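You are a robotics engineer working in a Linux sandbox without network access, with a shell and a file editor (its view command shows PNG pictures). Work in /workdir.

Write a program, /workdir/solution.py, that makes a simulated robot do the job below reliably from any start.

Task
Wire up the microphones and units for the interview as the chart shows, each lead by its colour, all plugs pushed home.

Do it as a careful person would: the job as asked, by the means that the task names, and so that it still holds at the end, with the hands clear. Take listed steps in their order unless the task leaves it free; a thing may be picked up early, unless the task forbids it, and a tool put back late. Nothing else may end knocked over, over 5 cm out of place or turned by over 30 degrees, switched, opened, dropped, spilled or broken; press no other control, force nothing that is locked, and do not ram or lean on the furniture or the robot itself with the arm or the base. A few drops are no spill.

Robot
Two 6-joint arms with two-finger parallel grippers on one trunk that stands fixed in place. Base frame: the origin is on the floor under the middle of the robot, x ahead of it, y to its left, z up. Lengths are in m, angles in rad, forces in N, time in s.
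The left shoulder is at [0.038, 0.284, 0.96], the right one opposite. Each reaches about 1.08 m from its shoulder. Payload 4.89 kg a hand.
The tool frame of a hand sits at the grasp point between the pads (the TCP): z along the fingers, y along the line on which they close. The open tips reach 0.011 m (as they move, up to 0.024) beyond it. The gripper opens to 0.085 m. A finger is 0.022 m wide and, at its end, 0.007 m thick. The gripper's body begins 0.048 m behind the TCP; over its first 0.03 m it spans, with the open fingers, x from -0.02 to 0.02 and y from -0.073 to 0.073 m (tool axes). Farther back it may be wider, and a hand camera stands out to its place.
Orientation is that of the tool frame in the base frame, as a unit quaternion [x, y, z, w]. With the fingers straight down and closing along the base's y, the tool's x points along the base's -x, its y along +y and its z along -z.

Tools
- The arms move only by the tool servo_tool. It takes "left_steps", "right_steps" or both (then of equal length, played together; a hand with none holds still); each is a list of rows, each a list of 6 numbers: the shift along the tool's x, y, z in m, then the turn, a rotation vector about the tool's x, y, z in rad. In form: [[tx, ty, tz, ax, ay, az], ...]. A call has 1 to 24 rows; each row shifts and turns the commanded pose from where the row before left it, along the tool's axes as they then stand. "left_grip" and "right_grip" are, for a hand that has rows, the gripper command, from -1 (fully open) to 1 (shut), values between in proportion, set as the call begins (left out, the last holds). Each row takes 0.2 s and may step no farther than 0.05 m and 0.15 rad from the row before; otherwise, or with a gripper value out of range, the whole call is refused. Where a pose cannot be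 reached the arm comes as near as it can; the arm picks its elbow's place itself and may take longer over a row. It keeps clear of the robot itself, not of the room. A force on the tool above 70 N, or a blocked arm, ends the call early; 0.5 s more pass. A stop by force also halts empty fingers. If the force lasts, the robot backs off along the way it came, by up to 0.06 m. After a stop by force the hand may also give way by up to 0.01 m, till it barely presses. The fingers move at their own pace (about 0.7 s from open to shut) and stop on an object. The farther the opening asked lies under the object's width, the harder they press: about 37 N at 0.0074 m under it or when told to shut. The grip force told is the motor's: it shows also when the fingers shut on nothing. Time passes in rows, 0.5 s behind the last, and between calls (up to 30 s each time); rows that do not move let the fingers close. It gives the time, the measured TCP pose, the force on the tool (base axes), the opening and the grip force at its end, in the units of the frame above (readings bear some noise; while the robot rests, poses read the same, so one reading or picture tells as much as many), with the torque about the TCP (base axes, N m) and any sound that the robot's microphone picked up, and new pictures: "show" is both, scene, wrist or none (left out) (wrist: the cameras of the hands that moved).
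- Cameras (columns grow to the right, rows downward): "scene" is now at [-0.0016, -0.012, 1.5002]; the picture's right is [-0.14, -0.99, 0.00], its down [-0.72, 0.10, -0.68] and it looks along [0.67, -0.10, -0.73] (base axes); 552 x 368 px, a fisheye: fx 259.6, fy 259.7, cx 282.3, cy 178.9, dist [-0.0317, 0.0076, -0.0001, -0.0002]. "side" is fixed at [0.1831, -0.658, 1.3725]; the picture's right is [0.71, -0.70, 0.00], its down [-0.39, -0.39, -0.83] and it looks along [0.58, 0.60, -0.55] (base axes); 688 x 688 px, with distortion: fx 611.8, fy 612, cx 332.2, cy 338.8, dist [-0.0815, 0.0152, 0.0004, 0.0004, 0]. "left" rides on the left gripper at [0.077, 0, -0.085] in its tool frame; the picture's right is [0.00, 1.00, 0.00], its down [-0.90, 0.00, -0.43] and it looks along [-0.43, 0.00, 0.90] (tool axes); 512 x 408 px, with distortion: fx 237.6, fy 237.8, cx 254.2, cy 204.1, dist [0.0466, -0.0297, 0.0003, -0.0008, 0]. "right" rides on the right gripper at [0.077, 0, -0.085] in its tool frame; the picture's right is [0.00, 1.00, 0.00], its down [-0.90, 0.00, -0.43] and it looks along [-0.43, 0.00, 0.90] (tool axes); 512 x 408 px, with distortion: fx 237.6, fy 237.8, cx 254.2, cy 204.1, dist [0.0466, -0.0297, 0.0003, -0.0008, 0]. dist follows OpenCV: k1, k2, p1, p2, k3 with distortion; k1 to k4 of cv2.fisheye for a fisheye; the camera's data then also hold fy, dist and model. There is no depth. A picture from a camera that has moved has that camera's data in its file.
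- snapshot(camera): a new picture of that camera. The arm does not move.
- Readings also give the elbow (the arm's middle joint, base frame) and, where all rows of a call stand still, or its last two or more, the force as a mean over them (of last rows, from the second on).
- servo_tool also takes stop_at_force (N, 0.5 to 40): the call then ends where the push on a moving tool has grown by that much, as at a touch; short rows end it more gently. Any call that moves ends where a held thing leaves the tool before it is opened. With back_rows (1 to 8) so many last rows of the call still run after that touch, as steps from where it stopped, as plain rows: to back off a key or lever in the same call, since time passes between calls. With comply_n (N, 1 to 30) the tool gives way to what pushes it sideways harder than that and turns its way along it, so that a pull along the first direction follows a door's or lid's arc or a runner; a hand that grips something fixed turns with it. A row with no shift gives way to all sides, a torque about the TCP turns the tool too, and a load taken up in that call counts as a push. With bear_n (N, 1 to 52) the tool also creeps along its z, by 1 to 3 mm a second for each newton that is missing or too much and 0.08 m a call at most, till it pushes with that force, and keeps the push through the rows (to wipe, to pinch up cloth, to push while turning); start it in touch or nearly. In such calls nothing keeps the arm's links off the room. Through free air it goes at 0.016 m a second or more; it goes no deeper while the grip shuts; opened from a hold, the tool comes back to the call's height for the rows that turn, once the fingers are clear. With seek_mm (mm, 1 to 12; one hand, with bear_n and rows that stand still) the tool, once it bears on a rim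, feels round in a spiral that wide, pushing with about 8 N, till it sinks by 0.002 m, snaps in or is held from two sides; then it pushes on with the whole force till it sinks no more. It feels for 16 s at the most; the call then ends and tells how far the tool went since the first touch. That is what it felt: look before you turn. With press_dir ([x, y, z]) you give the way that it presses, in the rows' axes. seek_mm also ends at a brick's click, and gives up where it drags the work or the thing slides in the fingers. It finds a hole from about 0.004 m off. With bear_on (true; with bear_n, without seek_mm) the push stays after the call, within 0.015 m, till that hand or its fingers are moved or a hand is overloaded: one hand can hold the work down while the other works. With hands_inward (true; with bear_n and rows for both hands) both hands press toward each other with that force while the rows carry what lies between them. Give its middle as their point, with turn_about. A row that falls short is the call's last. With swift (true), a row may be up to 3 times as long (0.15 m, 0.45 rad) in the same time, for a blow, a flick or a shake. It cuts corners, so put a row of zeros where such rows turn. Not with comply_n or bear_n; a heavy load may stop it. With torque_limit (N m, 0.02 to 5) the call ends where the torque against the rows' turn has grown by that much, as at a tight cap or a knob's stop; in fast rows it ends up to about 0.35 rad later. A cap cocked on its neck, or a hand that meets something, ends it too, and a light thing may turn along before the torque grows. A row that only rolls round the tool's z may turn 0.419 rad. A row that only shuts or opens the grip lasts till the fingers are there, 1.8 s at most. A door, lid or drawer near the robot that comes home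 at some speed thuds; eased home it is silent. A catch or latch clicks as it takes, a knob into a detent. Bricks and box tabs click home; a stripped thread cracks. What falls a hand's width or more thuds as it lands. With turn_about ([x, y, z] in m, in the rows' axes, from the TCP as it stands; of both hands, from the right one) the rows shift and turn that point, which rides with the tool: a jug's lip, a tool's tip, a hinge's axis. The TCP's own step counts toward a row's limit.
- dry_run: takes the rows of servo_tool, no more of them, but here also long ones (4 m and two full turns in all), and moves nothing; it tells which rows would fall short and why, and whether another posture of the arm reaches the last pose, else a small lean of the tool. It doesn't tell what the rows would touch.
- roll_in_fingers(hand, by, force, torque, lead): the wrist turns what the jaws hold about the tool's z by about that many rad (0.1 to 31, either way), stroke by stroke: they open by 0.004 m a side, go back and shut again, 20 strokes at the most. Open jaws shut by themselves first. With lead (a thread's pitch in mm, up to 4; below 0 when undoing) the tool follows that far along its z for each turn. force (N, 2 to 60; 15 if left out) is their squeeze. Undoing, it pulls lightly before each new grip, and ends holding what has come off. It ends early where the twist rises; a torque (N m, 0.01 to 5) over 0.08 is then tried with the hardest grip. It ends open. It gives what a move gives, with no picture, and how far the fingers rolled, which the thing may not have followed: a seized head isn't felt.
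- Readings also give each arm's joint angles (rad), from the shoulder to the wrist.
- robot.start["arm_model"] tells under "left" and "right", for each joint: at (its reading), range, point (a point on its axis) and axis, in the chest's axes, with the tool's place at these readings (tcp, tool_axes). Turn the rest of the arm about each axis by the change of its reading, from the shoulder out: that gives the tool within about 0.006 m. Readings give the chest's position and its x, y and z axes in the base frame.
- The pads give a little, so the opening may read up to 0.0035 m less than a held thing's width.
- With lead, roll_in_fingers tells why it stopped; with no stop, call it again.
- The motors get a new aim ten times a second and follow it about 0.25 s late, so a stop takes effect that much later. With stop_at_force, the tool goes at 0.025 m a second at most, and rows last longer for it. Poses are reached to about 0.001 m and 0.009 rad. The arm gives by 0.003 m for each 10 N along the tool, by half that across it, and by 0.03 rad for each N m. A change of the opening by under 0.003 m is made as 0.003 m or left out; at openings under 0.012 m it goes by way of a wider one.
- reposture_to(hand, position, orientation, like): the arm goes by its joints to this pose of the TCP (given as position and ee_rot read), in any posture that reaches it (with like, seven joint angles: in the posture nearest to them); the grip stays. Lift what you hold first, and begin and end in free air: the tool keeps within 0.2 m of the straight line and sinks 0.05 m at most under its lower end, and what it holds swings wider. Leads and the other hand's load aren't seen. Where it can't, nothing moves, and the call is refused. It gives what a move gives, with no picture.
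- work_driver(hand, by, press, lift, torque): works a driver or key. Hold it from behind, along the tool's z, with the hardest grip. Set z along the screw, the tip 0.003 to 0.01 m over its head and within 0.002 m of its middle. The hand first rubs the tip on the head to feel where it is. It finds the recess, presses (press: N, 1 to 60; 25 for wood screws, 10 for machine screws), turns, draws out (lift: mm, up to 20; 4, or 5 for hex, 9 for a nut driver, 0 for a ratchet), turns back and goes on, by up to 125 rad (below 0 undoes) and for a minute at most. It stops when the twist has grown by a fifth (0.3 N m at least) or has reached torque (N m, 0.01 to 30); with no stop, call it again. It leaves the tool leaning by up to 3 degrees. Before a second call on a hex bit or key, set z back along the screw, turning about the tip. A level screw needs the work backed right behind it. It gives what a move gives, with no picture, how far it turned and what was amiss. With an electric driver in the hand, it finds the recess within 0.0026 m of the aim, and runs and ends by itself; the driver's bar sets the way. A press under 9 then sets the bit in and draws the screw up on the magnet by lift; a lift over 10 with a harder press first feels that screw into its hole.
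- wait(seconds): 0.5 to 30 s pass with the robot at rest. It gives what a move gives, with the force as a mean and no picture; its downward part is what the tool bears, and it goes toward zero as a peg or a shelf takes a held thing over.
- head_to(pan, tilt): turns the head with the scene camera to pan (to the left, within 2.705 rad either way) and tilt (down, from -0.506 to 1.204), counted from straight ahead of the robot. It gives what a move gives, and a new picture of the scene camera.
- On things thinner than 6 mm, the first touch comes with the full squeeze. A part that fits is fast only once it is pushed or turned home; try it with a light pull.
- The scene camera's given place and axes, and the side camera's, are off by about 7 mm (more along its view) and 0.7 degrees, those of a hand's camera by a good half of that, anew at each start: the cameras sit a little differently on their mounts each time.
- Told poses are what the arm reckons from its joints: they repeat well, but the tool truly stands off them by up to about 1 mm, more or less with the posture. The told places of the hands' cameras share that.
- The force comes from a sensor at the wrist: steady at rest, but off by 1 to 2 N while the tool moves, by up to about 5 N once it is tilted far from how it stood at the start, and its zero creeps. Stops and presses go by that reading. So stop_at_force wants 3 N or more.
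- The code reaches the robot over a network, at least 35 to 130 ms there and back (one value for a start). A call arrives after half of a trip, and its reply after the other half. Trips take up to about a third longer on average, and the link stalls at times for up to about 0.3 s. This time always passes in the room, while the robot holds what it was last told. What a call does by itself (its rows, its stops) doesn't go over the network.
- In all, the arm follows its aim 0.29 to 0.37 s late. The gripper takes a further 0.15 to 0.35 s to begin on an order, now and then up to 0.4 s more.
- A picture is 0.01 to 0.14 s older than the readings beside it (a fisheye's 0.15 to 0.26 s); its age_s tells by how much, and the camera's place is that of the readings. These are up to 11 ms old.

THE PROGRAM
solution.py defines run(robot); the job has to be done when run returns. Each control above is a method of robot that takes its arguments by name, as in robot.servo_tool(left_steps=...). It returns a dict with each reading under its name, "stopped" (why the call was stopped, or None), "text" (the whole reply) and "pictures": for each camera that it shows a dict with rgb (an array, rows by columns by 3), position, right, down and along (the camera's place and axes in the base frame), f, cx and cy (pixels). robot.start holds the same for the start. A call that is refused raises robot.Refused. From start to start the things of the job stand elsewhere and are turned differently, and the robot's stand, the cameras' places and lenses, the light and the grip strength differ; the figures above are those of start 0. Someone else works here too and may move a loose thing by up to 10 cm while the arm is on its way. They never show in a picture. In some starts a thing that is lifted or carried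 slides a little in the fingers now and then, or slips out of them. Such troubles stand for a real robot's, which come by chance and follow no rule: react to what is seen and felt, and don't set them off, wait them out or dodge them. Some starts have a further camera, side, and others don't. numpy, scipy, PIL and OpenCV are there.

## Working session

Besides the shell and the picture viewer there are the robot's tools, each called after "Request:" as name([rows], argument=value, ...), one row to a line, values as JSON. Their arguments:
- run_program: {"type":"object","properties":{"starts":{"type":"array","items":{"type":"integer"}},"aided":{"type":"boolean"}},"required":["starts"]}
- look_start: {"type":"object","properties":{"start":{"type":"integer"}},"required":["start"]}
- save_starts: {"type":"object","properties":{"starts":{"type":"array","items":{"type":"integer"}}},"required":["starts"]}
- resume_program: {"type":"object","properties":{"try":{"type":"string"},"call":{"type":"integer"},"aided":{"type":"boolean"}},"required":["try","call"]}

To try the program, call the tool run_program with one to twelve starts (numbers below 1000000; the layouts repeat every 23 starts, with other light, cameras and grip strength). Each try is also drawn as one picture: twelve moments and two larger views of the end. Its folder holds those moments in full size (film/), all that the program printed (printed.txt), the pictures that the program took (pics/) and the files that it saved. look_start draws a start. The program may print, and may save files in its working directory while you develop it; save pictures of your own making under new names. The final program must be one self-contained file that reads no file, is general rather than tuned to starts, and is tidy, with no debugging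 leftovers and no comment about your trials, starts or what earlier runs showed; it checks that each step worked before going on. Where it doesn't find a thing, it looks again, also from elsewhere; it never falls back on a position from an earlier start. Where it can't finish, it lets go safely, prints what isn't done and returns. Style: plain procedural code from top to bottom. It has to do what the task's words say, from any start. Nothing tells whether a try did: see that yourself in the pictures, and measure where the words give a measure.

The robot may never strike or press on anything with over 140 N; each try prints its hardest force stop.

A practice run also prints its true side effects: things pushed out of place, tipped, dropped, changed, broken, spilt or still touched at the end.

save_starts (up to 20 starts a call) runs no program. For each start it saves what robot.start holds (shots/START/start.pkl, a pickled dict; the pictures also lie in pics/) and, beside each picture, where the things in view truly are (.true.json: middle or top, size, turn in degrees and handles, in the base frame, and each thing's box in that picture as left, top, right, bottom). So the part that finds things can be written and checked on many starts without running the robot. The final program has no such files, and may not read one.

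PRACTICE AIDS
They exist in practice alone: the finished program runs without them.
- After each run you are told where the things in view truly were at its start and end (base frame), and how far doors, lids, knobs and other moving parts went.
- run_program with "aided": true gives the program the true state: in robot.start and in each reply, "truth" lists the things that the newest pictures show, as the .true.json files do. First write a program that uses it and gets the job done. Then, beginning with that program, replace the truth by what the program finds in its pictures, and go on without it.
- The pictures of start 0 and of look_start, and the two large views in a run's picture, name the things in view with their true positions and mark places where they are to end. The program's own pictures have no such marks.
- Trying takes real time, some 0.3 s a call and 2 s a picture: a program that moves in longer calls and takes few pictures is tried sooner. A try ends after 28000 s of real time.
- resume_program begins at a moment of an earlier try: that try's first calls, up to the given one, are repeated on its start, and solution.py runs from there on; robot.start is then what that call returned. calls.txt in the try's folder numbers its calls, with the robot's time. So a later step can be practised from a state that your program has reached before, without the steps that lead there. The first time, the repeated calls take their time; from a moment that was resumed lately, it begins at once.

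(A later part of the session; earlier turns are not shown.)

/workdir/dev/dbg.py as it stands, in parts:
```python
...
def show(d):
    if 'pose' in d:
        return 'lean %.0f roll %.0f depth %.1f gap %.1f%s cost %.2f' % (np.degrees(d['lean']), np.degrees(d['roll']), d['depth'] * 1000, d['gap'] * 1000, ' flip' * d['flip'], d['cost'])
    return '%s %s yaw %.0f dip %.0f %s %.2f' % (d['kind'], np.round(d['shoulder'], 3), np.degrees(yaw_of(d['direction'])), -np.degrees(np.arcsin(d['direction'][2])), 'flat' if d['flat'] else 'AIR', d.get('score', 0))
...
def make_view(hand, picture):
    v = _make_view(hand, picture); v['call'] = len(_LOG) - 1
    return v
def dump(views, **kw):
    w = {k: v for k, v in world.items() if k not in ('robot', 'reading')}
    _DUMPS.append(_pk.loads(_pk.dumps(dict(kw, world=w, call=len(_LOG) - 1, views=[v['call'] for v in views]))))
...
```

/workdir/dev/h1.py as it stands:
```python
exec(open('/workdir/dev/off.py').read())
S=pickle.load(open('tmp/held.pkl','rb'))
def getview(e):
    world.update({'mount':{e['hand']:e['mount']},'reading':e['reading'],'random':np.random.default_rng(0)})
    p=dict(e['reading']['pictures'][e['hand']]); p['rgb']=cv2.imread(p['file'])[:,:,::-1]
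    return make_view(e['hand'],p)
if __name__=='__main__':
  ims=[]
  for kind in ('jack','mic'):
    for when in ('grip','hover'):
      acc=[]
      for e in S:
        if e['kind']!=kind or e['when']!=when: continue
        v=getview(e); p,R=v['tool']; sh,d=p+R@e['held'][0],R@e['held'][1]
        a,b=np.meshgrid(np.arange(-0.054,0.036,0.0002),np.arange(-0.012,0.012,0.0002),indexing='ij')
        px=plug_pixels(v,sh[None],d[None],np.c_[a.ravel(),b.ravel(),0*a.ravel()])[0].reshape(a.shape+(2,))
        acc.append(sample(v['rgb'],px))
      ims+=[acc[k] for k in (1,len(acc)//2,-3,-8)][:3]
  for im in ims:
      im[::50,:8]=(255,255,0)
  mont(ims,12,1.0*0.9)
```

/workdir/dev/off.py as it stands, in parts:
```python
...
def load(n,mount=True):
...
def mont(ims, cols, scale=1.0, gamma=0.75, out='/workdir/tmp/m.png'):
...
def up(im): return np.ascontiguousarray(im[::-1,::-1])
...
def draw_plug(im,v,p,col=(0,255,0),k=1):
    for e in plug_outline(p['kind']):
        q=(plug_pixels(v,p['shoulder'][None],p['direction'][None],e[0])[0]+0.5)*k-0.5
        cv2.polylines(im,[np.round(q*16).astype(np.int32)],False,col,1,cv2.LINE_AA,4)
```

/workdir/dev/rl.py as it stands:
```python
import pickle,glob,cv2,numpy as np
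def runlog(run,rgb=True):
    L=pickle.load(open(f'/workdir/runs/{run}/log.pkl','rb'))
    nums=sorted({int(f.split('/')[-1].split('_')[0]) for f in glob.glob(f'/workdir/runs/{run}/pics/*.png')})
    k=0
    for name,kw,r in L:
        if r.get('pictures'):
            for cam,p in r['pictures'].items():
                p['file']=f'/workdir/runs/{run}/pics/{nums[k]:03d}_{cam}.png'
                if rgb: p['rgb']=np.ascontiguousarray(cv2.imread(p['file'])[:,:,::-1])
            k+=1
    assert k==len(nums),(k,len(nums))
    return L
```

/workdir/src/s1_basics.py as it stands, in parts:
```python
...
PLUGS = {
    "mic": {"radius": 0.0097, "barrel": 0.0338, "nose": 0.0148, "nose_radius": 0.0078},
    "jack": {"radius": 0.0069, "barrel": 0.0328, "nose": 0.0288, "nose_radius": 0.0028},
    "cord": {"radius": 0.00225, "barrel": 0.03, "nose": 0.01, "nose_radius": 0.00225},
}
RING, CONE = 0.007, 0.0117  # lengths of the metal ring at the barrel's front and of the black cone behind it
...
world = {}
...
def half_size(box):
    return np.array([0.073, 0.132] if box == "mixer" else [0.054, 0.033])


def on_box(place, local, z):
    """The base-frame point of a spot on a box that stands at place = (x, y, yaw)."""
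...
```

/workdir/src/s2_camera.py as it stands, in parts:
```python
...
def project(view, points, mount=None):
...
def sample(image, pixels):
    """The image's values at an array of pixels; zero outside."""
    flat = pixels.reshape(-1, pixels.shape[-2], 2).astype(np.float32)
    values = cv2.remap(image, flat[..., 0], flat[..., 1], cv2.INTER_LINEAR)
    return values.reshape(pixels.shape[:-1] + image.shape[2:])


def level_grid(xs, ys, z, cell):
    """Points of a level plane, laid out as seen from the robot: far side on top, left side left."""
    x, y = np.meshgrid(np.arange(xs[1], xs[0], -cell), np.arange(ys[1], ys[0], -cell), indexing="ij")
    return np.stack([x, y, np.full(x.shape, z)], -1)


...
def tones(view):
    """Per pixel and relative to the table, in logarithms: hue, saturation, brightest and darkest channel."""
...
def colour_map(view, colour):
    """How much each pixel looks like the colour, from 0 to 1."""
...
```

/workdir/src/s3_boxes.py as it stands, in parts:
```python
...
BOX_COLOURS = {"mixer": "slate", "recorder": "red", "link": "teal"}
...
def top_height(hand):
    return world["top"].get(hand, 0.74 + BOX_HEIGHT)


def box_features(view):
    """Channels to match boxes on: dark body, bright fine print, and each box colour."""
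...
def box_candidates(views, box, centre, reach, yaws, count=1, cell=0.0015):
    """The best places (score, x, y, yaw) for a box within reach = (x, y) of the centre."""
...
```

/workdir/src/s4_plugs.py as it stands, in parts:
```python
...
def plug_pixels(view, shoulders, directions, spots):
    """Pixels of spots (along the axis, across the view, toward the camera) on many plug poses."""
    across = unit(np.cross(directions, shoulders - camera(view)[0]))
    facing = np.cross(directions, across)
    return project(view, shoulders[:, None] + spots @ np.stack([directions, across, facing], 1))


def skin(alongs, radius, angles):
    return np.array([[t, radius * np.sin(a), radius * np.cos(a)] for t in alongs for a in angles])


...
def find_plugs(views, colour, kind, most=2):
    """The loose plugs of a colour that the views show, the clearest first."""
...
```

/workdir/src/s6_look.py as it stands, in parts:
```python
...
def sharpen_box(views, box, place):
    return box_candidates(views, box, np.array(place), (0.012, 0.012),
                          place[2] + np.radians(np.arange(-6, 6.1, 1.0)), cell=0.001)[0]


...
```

View /workdir/tmp/m.png

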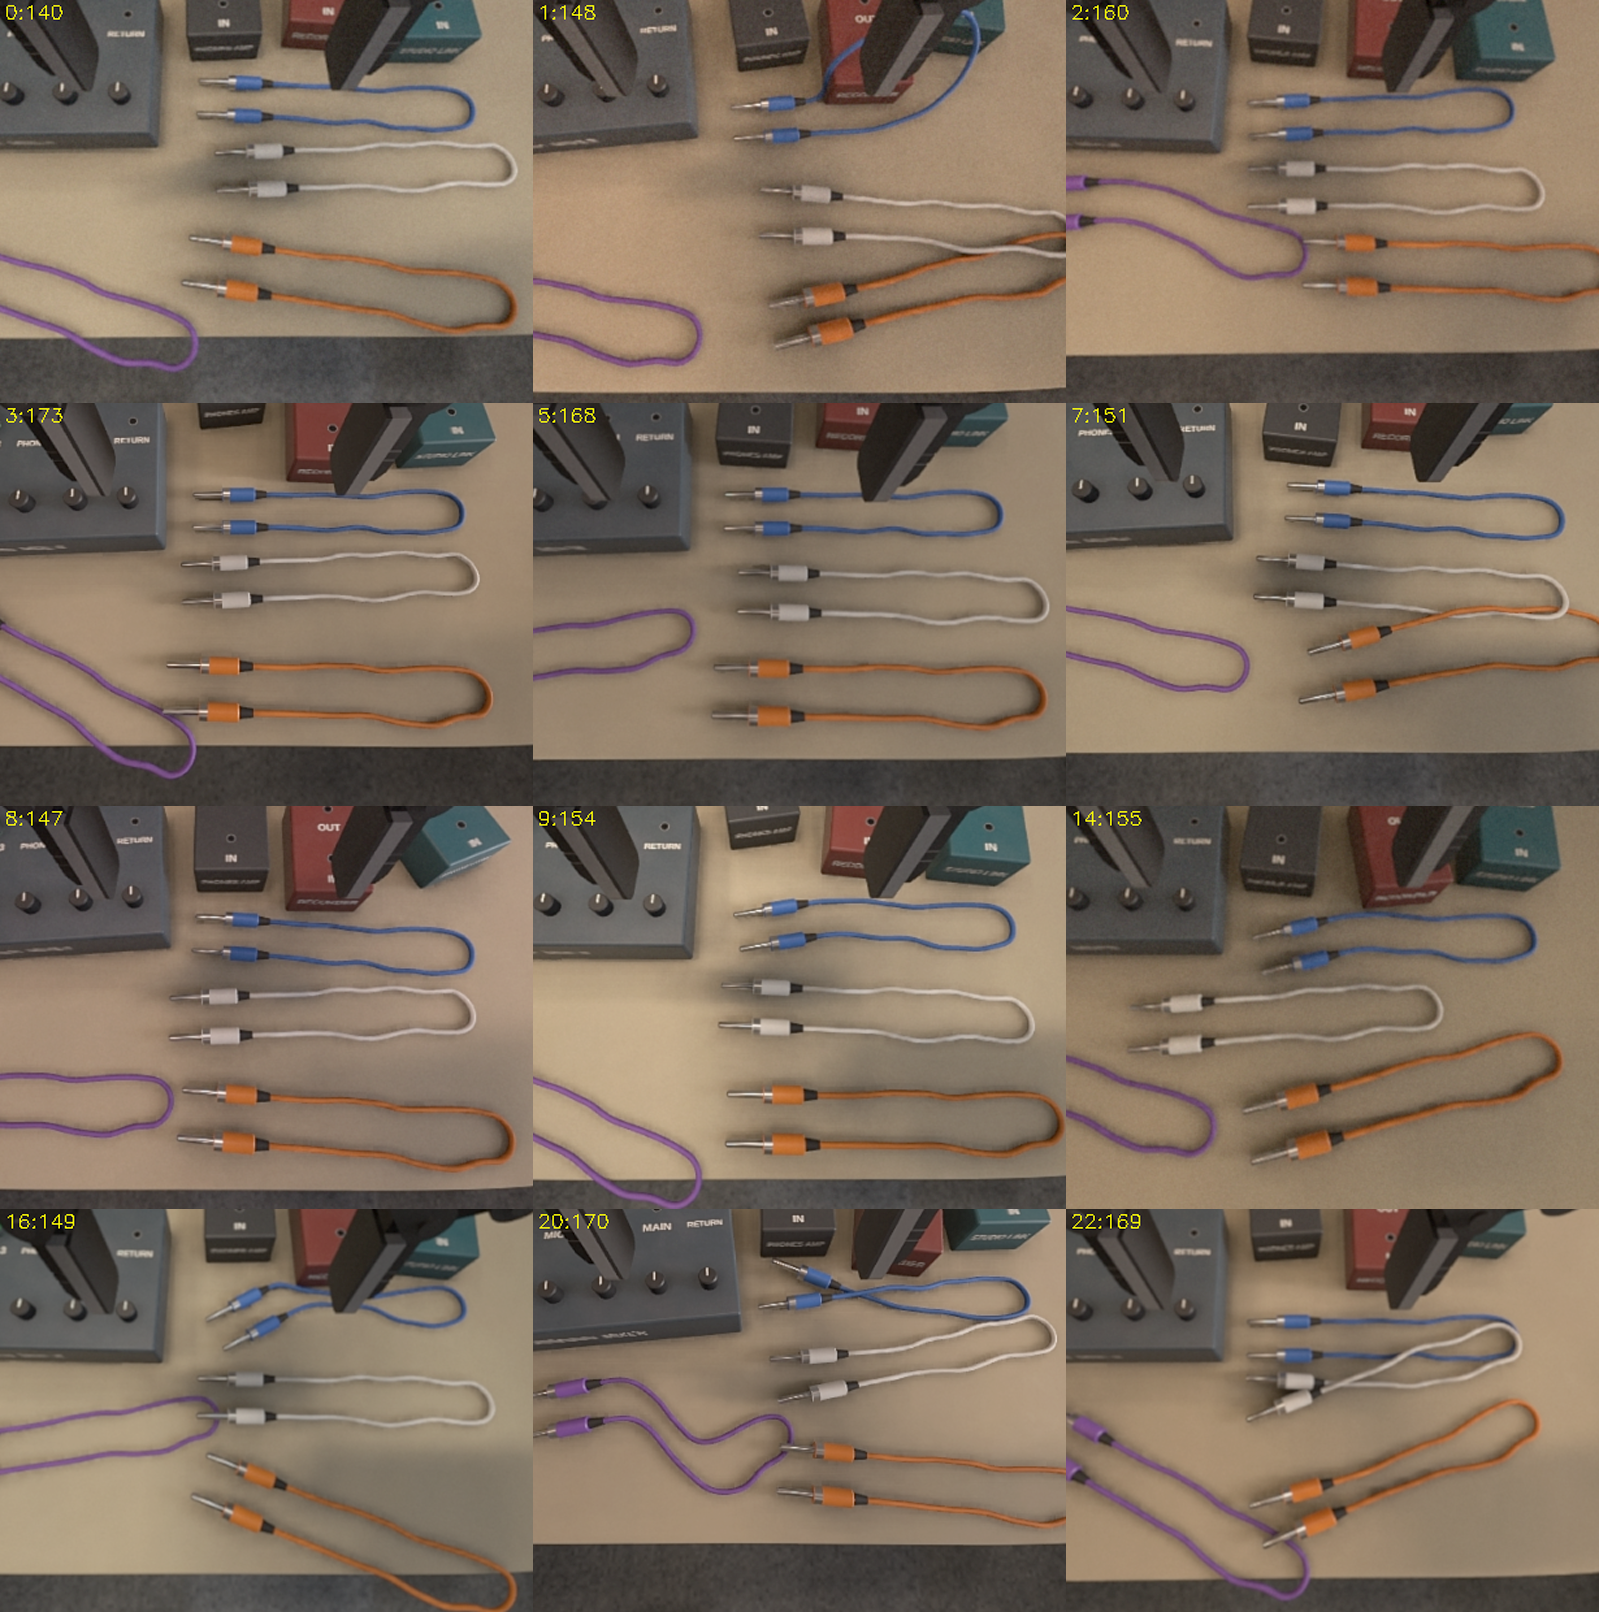

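```bash
cd /workdir && cat dev/dbg.py dev/build.py && cp -r src old/src_v2
```

```text
# ---- practice-only logging ----
import pickle as _pk, time as _tm, traceback as _tb
np.set_printoptions(precision=4, suppress=True, linewidth=250, legacy="1.25")
_LOG = []; _NOTES = []; _DUMPS = []
def note(*a):
    _NOTES.append('[%d %.0fs] ' % (len(_LOG) - 1, world['reading']['time']) + ' '.join(str(x) for x in a).replace('array', ''))
def show(d):
    if 'pose' in d:
        return 'lean %.0f roll %.0f depth %.1f gap %.1f%s cost %.2f' % (np.degrees(d['lean']), np.degrees(d['roll']), d['depth'] * 1000, d['gap'] * 1000, ' flip' * d['flip'], d['cost'])
    return '%s %s yaw %.0f dip %.0f %s %.2f' % (d['kind'], np.round(d['shoulder'], 3), np.degrees(yaw_of(d['direction'])), -np.degrees(np.arcsin(d['direction'][2])), 'flat' if d['flat'] else 'AIR', d.get('score', 0))
_make_view = make_view
def make_view(hand, picture):
    v = _make_view(hand, picture); v['call'] = len(_LOG) - 1
    return v
def dump(views, **kw):
    w = {k: v for k, v in world.items() if k not in ('robot', 'reading')}
    _DUMPS.append(_pk.loads(_pk.dumps(dict(kw, world=w, call=len(_LOG) - 1, views=[v['call'] for v in views]))))
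def _strip(r):
    r = dict(r); r['pictures'] = {k: {a: b for a, b in v.items() if a != 'rgb'} for k, v in r.get('pictures', {}).items()}
    return r
class _Proxy:
    def __init__(self, robot):
        self._r = robot; self.start = robot.start; self.Refused = robot.Refused
        _LOG.append(('start', {}, _strip(robot.start)))
    def __getattr__(self, name):
        def f(**kw):
            r = getattr(self._r, name)(**kw)
            _LOG.append((name, dict(kw), _strip(r)))
            if r.get('heard') and r['heard'] != 'snap': note('HEARD', r['heard'])
            return r
        return f
_run = run
def run(robot):
    try:
        _run(_Proxy(robot))
    except Exception:
        note(_tb.format_exc()); print(_tb.format_exc()[-600:])
    finally:
        print('CPU %.0f END %.0f seated %d' % (_tm.process_time(), world['reading']['time'], len(world['seated'])),
              {k: sum(k in l for l in _NOTES) for k in ('---', 'PINCH', 'cone', 'SHORT', 'box again', 'HEARD')})
        if not globals().get('REPLAY'):
            _pk.dump(_LOG, open('log.pkl', 'wb')); _pk.dump(_DUMPS, open('dumps.pkl', 'wb'))
            open('notes.txt', 'w').write('\n'.join(_NOTES) + '\n')
import glob,sys,re
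s=''.join(open(f).read() for f in sorted(glob.glob('/workdir/src/s[0-9]*.py')))
if sys.argv[1:]==['final']:
    s=''.join(l for l in s.splitlines(True) if not l.rstrip().endswith('# DEV'))
else:
    s+=open('/workdir/dev/dbg.py').read()
    for f in sys.argv[1:]: s+=open(f).read()
open('/workdir/solution.py','w').write(s)
compile(s,'solution.py','exec'); print(len(s.splitlines()),'lines')
```

```bash
cd /workdir && cat >> dev/off.py <<'EOF'
from rl import runlog
_RL={}
def state(run,call):
    """world as it was at the dump nearest before (else after) the call; returns log"""
    if run not in _RL: _RL[run]=(runlog(run,False),pickle.load(open(f'/workdir/runs/{run}/dumps.pkl','rb')))
    L,D=_RL[run]
    d=next((d for d in D if d['call']>=call),D[-1])
    world.clear(); world.update(pickle.loads(pickle.dumps(d['world']))); world['reading']=L[call][2]
    return L,d
def view_at(run,call):
    L=_RL[run][0]; r=L[call][2]; hand,p=list(r['pictures'].items())[0]
    p=dict(p,rgb=np.ascontiguousarray(cv2.imread(p['file'])[:,:,::-1]))
    old=world.get('reading'); world['reading']=r; v=make_view(hand,p); v['call']=call; world['reading']=old
    return v
EOF
cat > dev/m1.py <<'EOF'
from off import *
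run='011_start20'
L,d=state(run,162)
hand='right'; world['mount'].pop(hand); world['top'].pop(hand)
v=view_at(run,162)
t=np.array([0.84,-0.095,0.784])
print(box_candidates([v],'mixer',t,(0.12,0.12),np.radians(np.arange(-35,36,2.5)),cell=0.002,count=3))
for y in (-0.052,-0.095): print(sharpen_box([v],'mixer',(0.838,y,0.113)))
g=level_grid((0.7,1.0),(-0.3,0.15),top_height(hand),0.001)
px=project(v,g)
F=box_features(v)
mont([sample(v['rgb'],px)]+[sample(f,px) for f in F[:3]],2,1.3)
EOF
python3 dev/m1.py
```

```text
[(0.7759122252464294, np.float64(0.850840975865313), np.float64(-0.09215902413468705), np.float64(0.08726646259971647)), (0.6610156893730164, np.float64(0.844840975865313), np.float64(-0.03215902413468699), np.float64(0.1308996938995747)), (0.6062333583831787, np.float64(0.858840975865313), np.float64(-0.18015902413468712), np.float64(0.08726646259971647))]
(0.8275667428970337, np.float64(0.8458409758653314), np.float64(-0.04815902413468692), np.float64(0.113))
(0.7998062372207642, np.float64(0.8498409758653309), np.float64(-0.09115902413468693), np.float64(0.09554670748005671))
```

View /workdir/tmp/m.png

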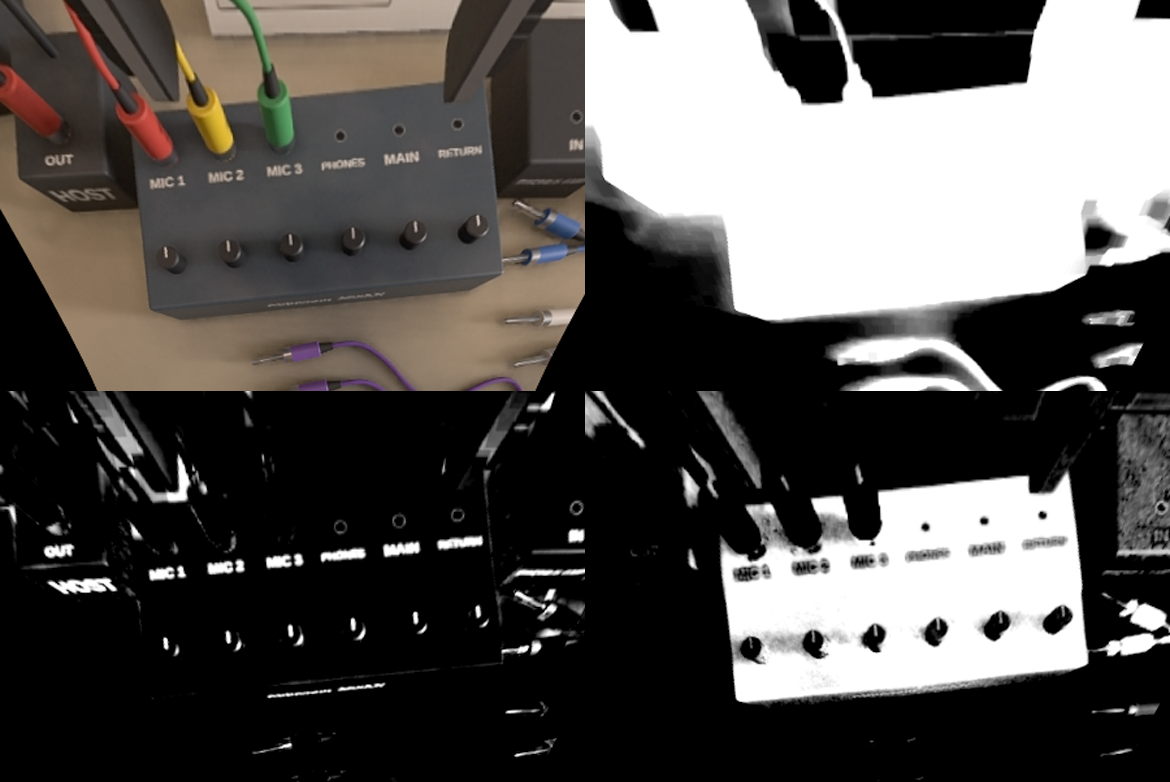

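```bash
cd /workdir && cat dev/a4.py; cat > dev/p1.py <<'EOF'
from off import *
ims=[]
for run,calls,colour,pcall in (('011_start1',(257,258),'orange',238),('011_start0',(249,250),'orange',256),('011_start3',(283,284),'orange',286),('011_start2',(269,270),'orange',276),('011_start20',(345,346),'orange',352),('011_start14',(268,269),'orange',275)):
    L,d=state(run,pcall)
    if run=='011_start1': world['seated'].add(('link','IN'))
    V=[view_at(run,c) for c in calls]
    P=find_plugs(V,colour,'jack',3)
    print(run,[show(p) for p in P])
    for v in V:
        im=v['rgb'].copy(); im[v['free']<0.5]//=2
        for p in P: draw_plug(im,v,p)
        ims.append(up(im))
mont(ims,4,0.8)
EOF
python3 dev/p1.py
```

```text
# plugs that moved (truth) while their lead was not being handled
import sys; sys.path.insert(0,'dev')
from rl import runlog
import numpy as np
for run in sys.argv[1:]:
    L=runlog(run,False); last={}
    P=open(f'runs/{run}/printed.txt').read().splitlines()
    marks=[(int(l[1:].split()[0]),l.split('--- ')[1].split()[0]) for l in P if '] --- ' in l]
    for i,(n,kw,r) in enumerate(L):
        if not r['pictures']: continue
        cur=[c for k,c in marks if k<i][-1:] 
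        for t in r.get('truth',[]):
            if 'lead' in t['name']:
                c=np.array(t['centre']); col=t['name'].split()[0]
                if col in last and np.linalg.norm(c-last[col][1])>0.012 and not any(cc==col and k<=i for k,cc in marks):
                    print(run,col,last[col][0],i,cur,np.round(c-last[col][1],3))
                last[col]=(i,c)
            elif 'plug' not in t['name']: print('other',t['name'])
011_start1 ['jack [ 1.077 -0.443  0.744] yaw -19 dip -29 AIR 0.69', 'jack [ 0.693 -0.257  0.748] yaw 161 dip 6 AIR 0.69']
011_start0 ['jack [ 0.97  -0.465  0.741] yaw 153 dip 79 AIR 0.68']
011_start3 ['jack [ 0.727 -0.321  0.748] yaw 132 dip -0 flat 0.66']
011_start2 ['jack [ 1.004 -0.496  0.755] yaw -22 dip -50 AIR 0.67']
011_start20 ['jack [ 1.023 -0.525  0.729] yaw 155 dip 83 AIR 0.63']
011_start14 ['jack [ 0.954 -0.538  0.738] yaw 143 dip 79 AIR 0.72']
```

View /workdir/tmp/m.png

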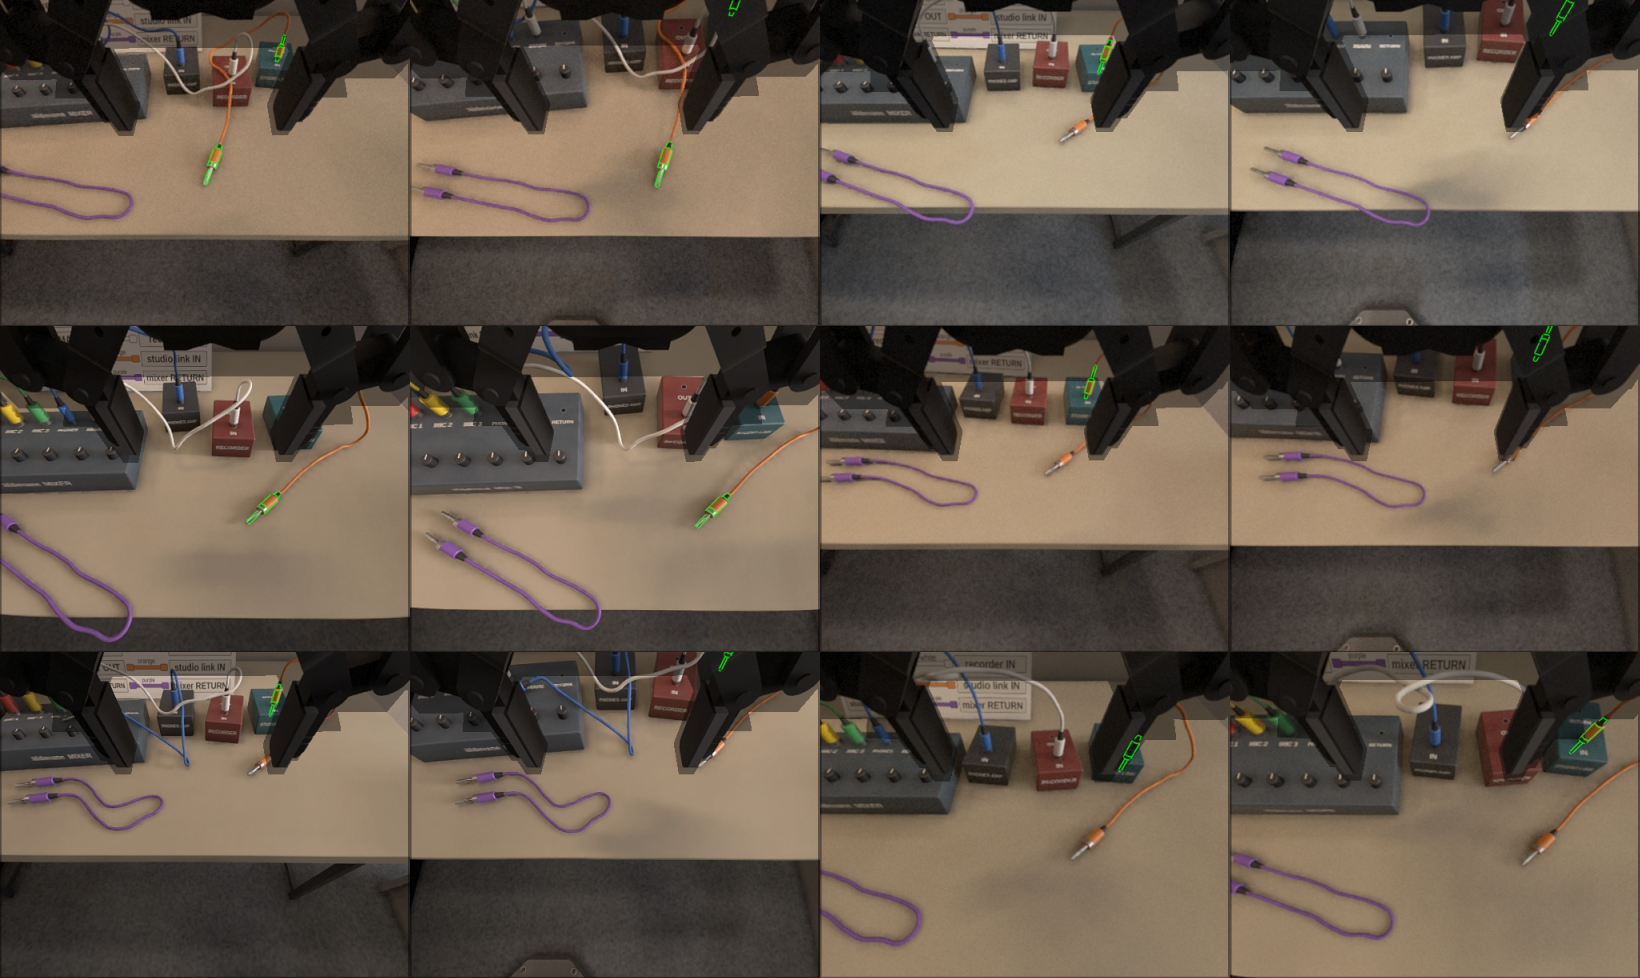

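```bash
cd /workdir && cat > dev/p2.py <<'EOF'
from off import *
ims=[]
for run,call,colour,pcall,pt in (('011_start1',258,'orange',238,(0.706,-0.26)),('011_start3',283,'orange',286,(0.737,-0.335)),('011_start14',268,'orange',275,(0.775,-0.44)),('011_start14',269,'orange',275,(0.775,-0.44)),('011_start2',269,'orange',276,(0.745,-0.40))):
    L,d=state(run,pcall)
    v=view_at(run,call); u,w=project(v,np.r_[pt,0.747]).astype(int); t=tones(v)
    c=lambda a: a[w-25:w+25,u-25:u+25]
    ims+=[c(v['rgb']),c(colour_map(v,colour)),c(t['saturation']),c(t['high']),c(np.abs((t['hue']+54+180)%360-180)/60)]
    m=(c(t['high'])>0.15)&(c(t['saturation'])>0.1)
    a=np.c_[c(t['hue'])[m],c(t['saturation'])[m],c(t['high'])[m],c(t['low'])[m]]
    print(run,world['table colour']['right']); a=a[np.argsort(a[:,1])]; print(a[::max(len(a)//9,1)])
mont(ims,5,4,1.0)
EOF
python3 dev/p2.py
```

```text
011_start1 [132. 104.  78.]
[[ 75.671   0.103   0.356   0.256]
 [116.155   0.157   0.185  -0.026]
 [119.394   0.181   0.654   0.407]
 [113.502   0.211   0.661   0.383]
 [-24.319   0.252   0.336   0.002]
 [-27.728   0.298   0.357  -0.045]
 [-31.116   0.4     0.466  -0.083]
 [-40.205   0.576   0.38   -0.432]
 [-43.642   0.672   0.184  -0.767]
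 [-48.908   0.839   0.165  -1.019]]
011_start3 [130. 107.  84.]
[[ 67.468   0.12    0.643   0.533]
 [ -5.252   0.201   0.176  -0.042]
 [114.58    0.224   0.541   0.245]
 [-22.197   0.291   0.504   0.124]
 [-25.806   0.337   0.438  -0.012]
 [-28.003   0.377   0.465  -0.046]
 [-31.577   0.427   0.443  -0.144]
 [-42.555   0.578   0.237  -0.579]
 [-49.011   0.748   0.325  -0.73 ]
 [-54.378   0.98    0.199  -1.168]]
011_start14 [125. 102.  77.]
[[ 84.282   0.119   0.253   0.134]
 [120.982   0.199   0.297   0.023]
 [121.368   0.221   0.426   0.122]
 [122.828   0.238   0.584   0.255]
 [-19.37    0.306   0.425   0.035]
 [-26.789   0.348   0.361  -0.107]
 [-34.071   0.39    0.287  -0.255]
 [-38.904   0.443   0.258  -0.365]
 [-44.849   0.607   0.19   -0.669]
 [-51.46    0.822   0.184  -0.972]]
011_start14 [125. 102.  77.]
[[ 62.902   0.107   0.267   0.172]
 [116.549   0.183   0.478   0.233]
 [118.548   0.203   0.539   0.263]
 [123.915   0.223   0.474   0.166]
 [-23.792   0.287   0.378  -0.001]
 [-23.857   0.335   0.425  -0.017]
 [-25.354   0.36    0.417  -0.063]
 [-29.735   0.413   0.357  -0.207]
 [-37.858   0.547   0.289  -0.479]
 [-48.139   0.758   0.185  -0.886]]
011_start2 [137. 109.  82.]
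[[ 75.727   0.114   0.279   0.168]
 [ 86.741   0.196   0.277   0.081]
 [104.489   0.217   0.356   0.092]
 [114.09    0.25    0.624   0.294]
 [-24.354   0.335   0.516   0.072]
 [-28.744   0.392   0.493  -0.04 ]
 [-32.889   0.43    0.446  -0.148]
 [-38.75    0.523   0.443  -0.292]
 [-46.155   0.719   0.182  -0.835]
 [-52.729   0.858   0.319  -0.883]]
```

View /workdir/tmp/m.png

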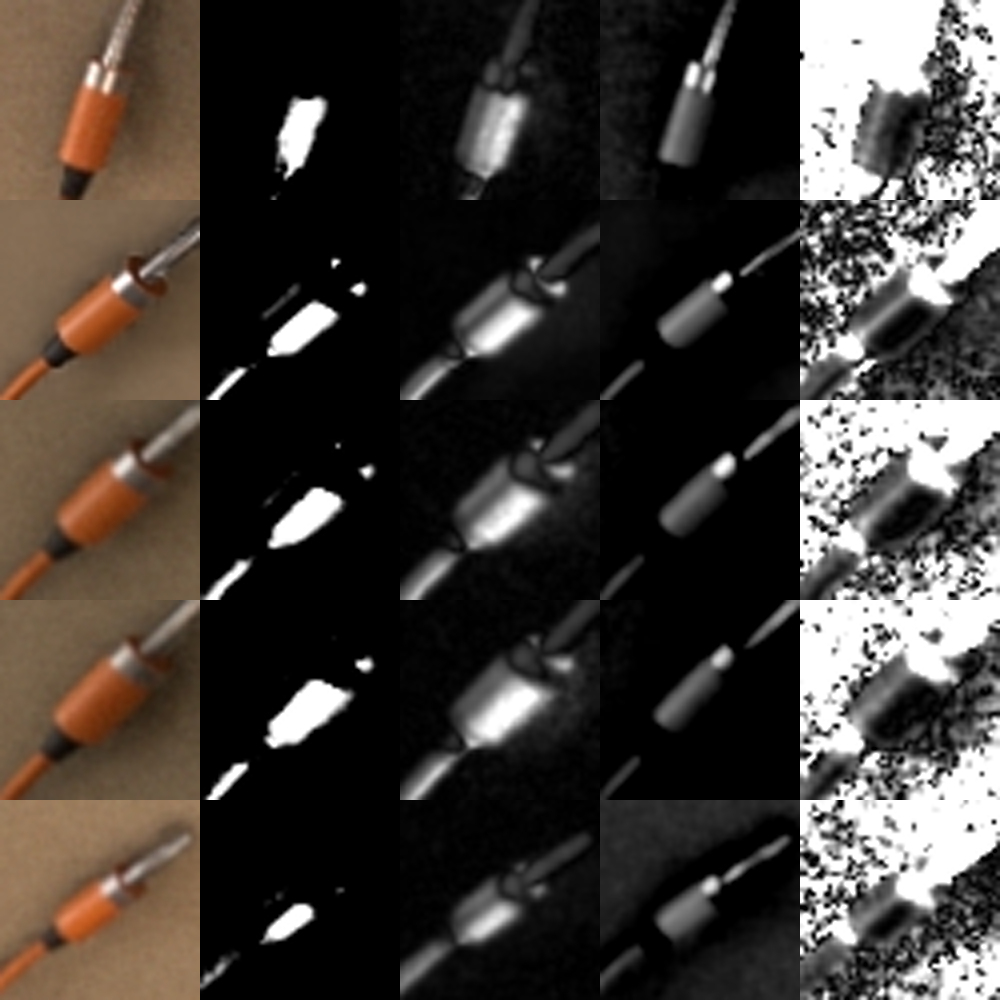

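```bash
cd /workdir && cat > dev/c1.py <<'EOF'
from off import *
S={}
for s in (0,1,2,3,5,7,8,9,14,16,20,22):
    run=f'011_start{s}'; L,d=state(run,0)
    for d in _RL[run][1]:
        p=d['plug']
        if p['score']<0.9: continue
        state(run,d['call'])
        tc=world['table colour'][d['hand']]
        for c in d['views'][-2:]+d['views'][:1]:
            v=view_at(run,c); size=PLUGS[p['kind']]
            sp=skin(np.linspace(-size['barrel']+0.004,-RING-0.004,4),size['radius'],np.linspace(-0.7,0.7,7))
            px=plug_pixels(v,p['shoulder'][None],p['direction'][None],sp)
            ok=sample(v['free'],px)[0]>0.99
            rgb=sample(cv2.GaussianBlur(v['rgb'].astype(np.float32),(0,0),0.6),px)[0][ok]
            S.setdefault(p['colour'],[]).append(np.c_[rgb/tc,np.full(len(rgb),s)])
        if d is _RL[run][1][0] or p['colour']=='blue':
            v=view_at(run,d['views'][0]); im=cv2.GaussianBlur(v['rgb'].astype(np.float32),(0,0),0.6)
            px=project(v,level_grid((0.63,0.86),(-0.6,0.5),0.74,0.012)); ok=sample(v['free'],px)>0.99
            S.setdefault('table',[]).append(np.c_[sample(im,px)[ok]/tc,np.full(ok.sum(),s)])
            for b in world['boxes']:
                hx,hy=half_size(b)-0.004
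                px=project(v,on_box(world['boxes'][b],level_grid((-hx,hx),(-hy,hy),0,0.008)[...,:2],0.784)); ok=sample(v['free'],px)>0.99
                S.setdefault(b if b in BOX_COLOURS else 'dark',[]).append(np.c_[sample(im,px)[ok]/tc,np.full(ok.sum(),s)])
S={k:np.concatenate(v) for k,v in S.items()}
pickle.dump(S,open('tmp/colours.pkl','wb'))
w=S['white']
for s in np.unique(w[:,3]): 
    m=np.median(w[w[:,3]==s,:3],0); print(s,np.log(m/m[1]),m[1])
W=np.median(w[:,:3],0); W/=W[1]; print(W)
for k,a in S.items():
    c=a[:,:3]/W; hue=np.degrees(np.arctan2(c[:,2]-c[:,1],c[:,0]-c[:,1]))
    med=np.degrees(np.angle(np.exp(1j*np.radians(hue)).mean())); hue=(hue-med+180)%360-180+med
    lg=np.log(a[:,:3]+0.04); sat=np.hypot(lg[:,0]-lg[:,1],lg[:,2]-lg[:,1])
    q=[1,5,25,50,75,95,99]
    print(f'{k:9}',len(a),'hue',np.percentile(hue,q).round(),'sat',np.percentile(sat,q).round(2),'chroma',np.percentile(c.max(1)-c.min(1),q).round(2),'hsv',np.percentile(1-c.min(1)/c.max(1),q).round(2))
EOF
python3 dev/c1.py
```

```text
Traceback (most recent call last):
  File "/workdir/dev/c1.py", line 5, in <module>
    for d in _RL[run][1]:
             ^^^
NameError: name '_RL' is not defined
```

```bash
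cd /workdir && sed -i 's/_RL/RUNS/g' dev/off.py dev/c1.py && python3 dev/c1.py
```

```text
Traceback (most recent call last):
  File "/workdir/dev/c1.py", line 11, in <module>
    v=view_at(run,c); size=PLUGS[p['kind']]
  File "/workdir/dev/off.py", line 51, in view_at
    old=world.get('reading'); world['reading']=r; v=make_view(hand,p); v['call']=call; world['reading']=old
                                                    ~~~~~~~~~^^^^^^^^
  File "/workdir/src/s2_camera.py", line 14, in make_view
    "axes": u @ vt, "dist": np.array(picture["dist"], float), "tool": measured_pose(hand),
                                                                      ~~~~~~~~~~~~~^^^^^^
  File "/workdir/src/s1_basics.py", line 163, in measured_pose
    return (np.array(reading[hand + "_position"], float),
                     ~~~~~~~^^^^^^^^^^^^^^^^^^^^
KeyError: 'right_position'
```

```bash
cd /workdir && python3 - <<'EOF'
s=open('dev/off.py').read()
s=s.replace("L=RUNS[run][0]; r=L[call][2]; hand","L=RUNS[run][0]; r={**L[call-1][2],**L[call][2]}; hand")
open('dev/off.py','w').write(s)
EOF
python3 dev/c1.py
```

```text
0.0 [-0.067  0.     0.139] 1.4423272776049236
1.0 [-0.08   0.     0.147] 1.5336350661057692
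2.0 [-0.083  0.     0.162] 1.5309976000304615
3.0 [-0.076  0.     0.145] 1.486481283312646
5.0 [-0.079  0.     0.14 ] 1.4179266793387275
7.0 [-0.08   0.     0.147] 1.7709220814927717
8.0 [-0.077  0.     0.164] 1.4751719388094815
9.0 [-0.069  0.     0.148] 1.54933348156157
14.0 [-0.088  0.     0.147] 1.4237813762589997
16.0 [-0.07   0.     0.155] 1.3599879801774226
20.0 [-0.077  0.     0.168] 1.4515200090837908
22.0 [-0.083  0.     0.172] 1.5555328654351634
[0.923 1.    1.17 ]
red       2016 hue [-9. -7. -6. -5. -4. -3. -2.] sat [0.62 0.69 0.84 0.97 1.05 1.14 1.2 ] chroma [0.47 0.51 0.62 0.69 0.77 0.89 0.96] hsv [0.53 0.58 0.67 0.73 0.77 0.82 0.85]
table     35629 hue [-236. -228.  -66.  -61.  -57.   19.  113.] sat [0.   0.01 0.02 0.03 0.12 0.54 0.91] chroma [0.01 0.03 0.15 0.22 0.25 0.41 0.87] hsv [0.02 0.08 0.18 0.21 0.23 0.49 0.73]
mixer     13239 hue [-19. 110. 129. 135. 142. 216. 299.] sat [0.08 0.16 0.26 0.29 0.32 0.36 1.02] chroma [0.01 0.02 0.07 0.1  0.12 0.17 0.7 ] hsv [0.01 0.05 0.14 0.18 0.22 0.27 0.73]
dark      5170 hue [-114.  -71.   -7.   55.   93.  150.  211.] sat [0.02 0.07 0.15 0.17 0.19 0.4  1.01] chroma [0.   0.   0.01 0.01 0.02 0.15 0.75] hsv [0.   0.01 0.02 0.03 0.06 0.33 0.74]
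yellow    2016 hue [-77. -76. -74. -73. -72. -70. -68.] sat [0.66 0.76 1.03 1.23 1.44 1.61 1.73] chroma [0.75 0.84 0.96 1.06 1.16 1.3  1.39] hsv [0.64 0.68 0.76 0.81 0.86 0.89 0.91]
green     2016 hue [-144. -143. -142. -140. -139. -135. -134.] sat [0.55 0.61 0.73 0.83 0.9  0.96 0.99] chroma [0.27 0.3  0.37 0.42 0.47 0.55 0.62] hsv [0.36 0.4  0.46 0.51 0.54 0.58 0.59]
blue      2268 hue [112. 113. 114. 115. 116. 118. 119.] sat [0.71 0.75 0.83 0.9  0.96 1.02 1.05] chroma [0.47 0.55 0.68 0.77 0.85 0.96 1.03] hsv [0.54 0.57 0.63 0.67 0.7  0.73 0.74]
recorder  2602 hue [-10.  -7.  -4.  -4.  -3.  -1.  85.] sat [0.18 0.29 0.56 0.61 0.64 0.68 0.71] chroma [0.17 0.25 0.37 0.41 0.44 0.49 0.52] hsv [0.19 0.32 0.53 0.55 0.57 0.6  0.62]
link      695 hue [120. 157. 162. 163. 164. 169. 178.] sat [0.25 0.35 0.58 0.65 0.7  0.77 0.88] chroma [0.09 0.18 0.29 0.32 0.35 0.41 0.61] hsv [0.13 0.24 0.45 0.5  0.53 0.57 0.66]
white     2520 hue [-315. -272. -234. -142.  -54.  -16.   19.] sat [0.09 0.12 0.16 0.17 0.19 0.21 0.23] chroma [0.   0.01 0.02 0.04 0.07 0.12 0.15] hsv [0.   0.   0.01 0.02 0.04 0.08 0.12]
orange    2077 hue [-38. -37. -35. -34. -33. -32. -29.] sat [0.42 0.57 0.72 0.81 0.93 1.05 1.11] chroma [0.74 0.85 1.01 1.08 1.16 1.29 1.39] hsv [0.57 0.66 0.73 0.76 0.8  0.84 0.86]
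purple    3248 hue [57. 60. 63. 65. 68. 70. 73.] sat [0.64 0.73 0.86 0.91 0.95 1.01 1.04] chroma [0.26 0.36 0.48 0.54 0.64 0.74 0.79] hsv [0.39 0.44 0.5  0.53 0.54 0.57 0.58]
```

```bash
cd /workdir && cat dev/a2.py; sed -n 1,30p dev/h3.py; python3 - <<'EOF'
import sys; sys.path.insert(0,'dev')
from rl import runlog
L=runlog('011_start20',False)
print([t for t in L[43][2]['truth'] if 'red' in t['name']])
EOF
```

```text
import sys,re; sys.path.insert(0,'dev')
from rl import runlog
import numpy as np
from scipy.spatial.transform import Rotation
np.set_printoptions(precision=1,suppress=True,linewidth=200)
for s in (0,2,3,5,6,7):
    L=runlog(f'010_start{s}',False)
    P=open(f'runs/010_start{s}/printed.txt').read().splitlines()
    col=None
    for k,l in enumerate(P):
        if '] --- ' in l: col=l.split('--- ')[1].split()[0]
        if '] grip' in l:
            gi=int(l[1:].split()[0]); held=eval(l[l.index('(array'):].replace('array','np.array'))
        if '] touch' in l: touch=l.split()[3]
        if '] plan' in l: way=l[l.index(') [')+2:].split(']')[0]
        if '] socket' in l and col in ('red','yellow','green','blue','white'):
            i=int(l[1:].split()[0]); h='left' if col in ('red','yellow','green') else 'right'
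            tries=[x for x in P[k+1:k+9]]; n=0
            while n<len(tries) and '] try' in tries[n]: n+=1
            o=[]
            for j in (gi,i):
                r=L[j][2]; p=np.array(r[h+'_position']); R=Rotation.from_quat(r[h+'_ee_rot']).as_matrix()
                T=[t for t in r['truth'] if col in t['name'] and 'plug' in t['name']]
                pass
                if not T: o.append(None); continue
                key=[k for k in T[0] if k in('centre',)][0]
                t=min(T,key=lambda t:np.linalg.norm(np.array(t[key])-p))
                c=R.T@(np.array(t[key])-p); e=c-(held[0]-held[1]*(0.0154 if h=='left' else 0.00785))
                up=np.array([held[1][2],0,-held[1][0]])
                o.append(str(np.array([e@held[1],e@up,e[1]])*1000)+' t%s'%t.get('tilt'))
            print(s,col,way,'touch',touch,'grip(along,up,y)',o[0],'hover',o[1],'|',[' '.join(t.split()[3:7]) for t in tries[:n]][-1:])
exec(open('/workdir/dev/h1.py').read().split("if __name__")[0])
GRIP=0.022
def shifted(held, rows):
    shoulder,direction=held
    above=np.array([direction[2],0,-direction[0]])
    d=np.cos(rows[:,2:3])*direction+np.sin(rows[:,2:3])*above
    return shoulder-GRIP*direction+rows[:,:1]*direction+rows[:,1:2]*above+rows[:,3:4]*[0,1,0]+GRIP*d, d
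MARKS={'jack':dict(cone=-0.0445,rear=-0.0328,ring=-0.0075,tip=0.0300),'mic':dict(cone=-0.0455,rear=-0.0338,ring=-0.0068,tip=0.0142)}
def mark_parts(view,kind,sh,d):
    r,b,n,nr=PLUGS[kind].values(); M=MARKS[kind]
    if 'roots' not in view: view['roots']=np.sqrt(cv2.GaussianBlur(view['rgb'].astype(np.float32),(0,0),0.6)+5)
    def step(spots,way=(0.0005,0,0)):
        a,b=(sample(view['roots'],plug_pixels(view,sh,d,spots+s*np.array(way))) for s in (1,-1))
        return (a-b).mean(1)
    arc=lambda t,rr,w=0.8: skin((t,),rr,np.linspace(-w,w,7))
    tip=arc(M['tip'],nr,0.6) if kind=='mic' else np.array([[M['tip']-0.0008*(y/0.0018)**2,y,0] for y in np.linspace(-0.0016,0.0016,7)])
    N=lambda v:np.linalg.norm(v,axis=-1)
    t=step(tip)
    beside=[step(tip*[1,0.4,1]+[0,s*(nr*(1.25 if kind=='mic' else 1.3)+0.0015),0]) for s in (-1,1)]
    parts=[(1.0,np.maximum(-step(arc(M['cone'],0.0022,0.7)).sum(-1)/1.5,0)),
           (0.5,np.maximum(step(arc(M['rear'],r)).sum(-1)/1.5,0)),
           (0.3,np.maximum(-step(arc(M['rear']+0.0015,r)).sum(-1)/1.5,0)),
           (1.0,N(step(arc(M['ring'],r)))),
           (1.2,np.minimum(N(t),(N(t-beside[0])+N(t-beside[1]))/2))]
    for s in (-1,1):
        parts.append((0.25,N(step(np.linspace([0.003,s*nr,0],[n-0.003,s*nr,0],7),(0,0.0005,0)))))
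        parts.append((0.25,N(step(np.linspace([-0.008,s*r,0],[-0.001,s*r,0],7),(0,0.0005,0)))))
    return parts
K=float(os.environ.get('K',0.02))
def measure(views,kind,held):
[{'name': 'red patch lead', 'centre': [0.91, 0.103, 0.949], 'corners': [[0.934, 0.172, 1.014], [0.871, 0.019, 0.89], [0.871, 0.019, 0.89], [0.934, 0.172, 1.014]], 'top_z': 1.031}, {'name': 'red microphone plug', 'centre': [0.871, 0.019, 0.861], 'size': [0.02, 0.02, 0.061], 'yaw': 120.0, 'tilt': 1, 'foot_top_z': [0.83, 0.892]}, {'name': 'red microphone plug', 'centre': [0.889, 0.1, 0.801], 'size': [0.02, 0.02, 0.061], 'yaw': -163.0, 'tilt': 0, 'foot_top_z': [0.77, 0.831]}]
```

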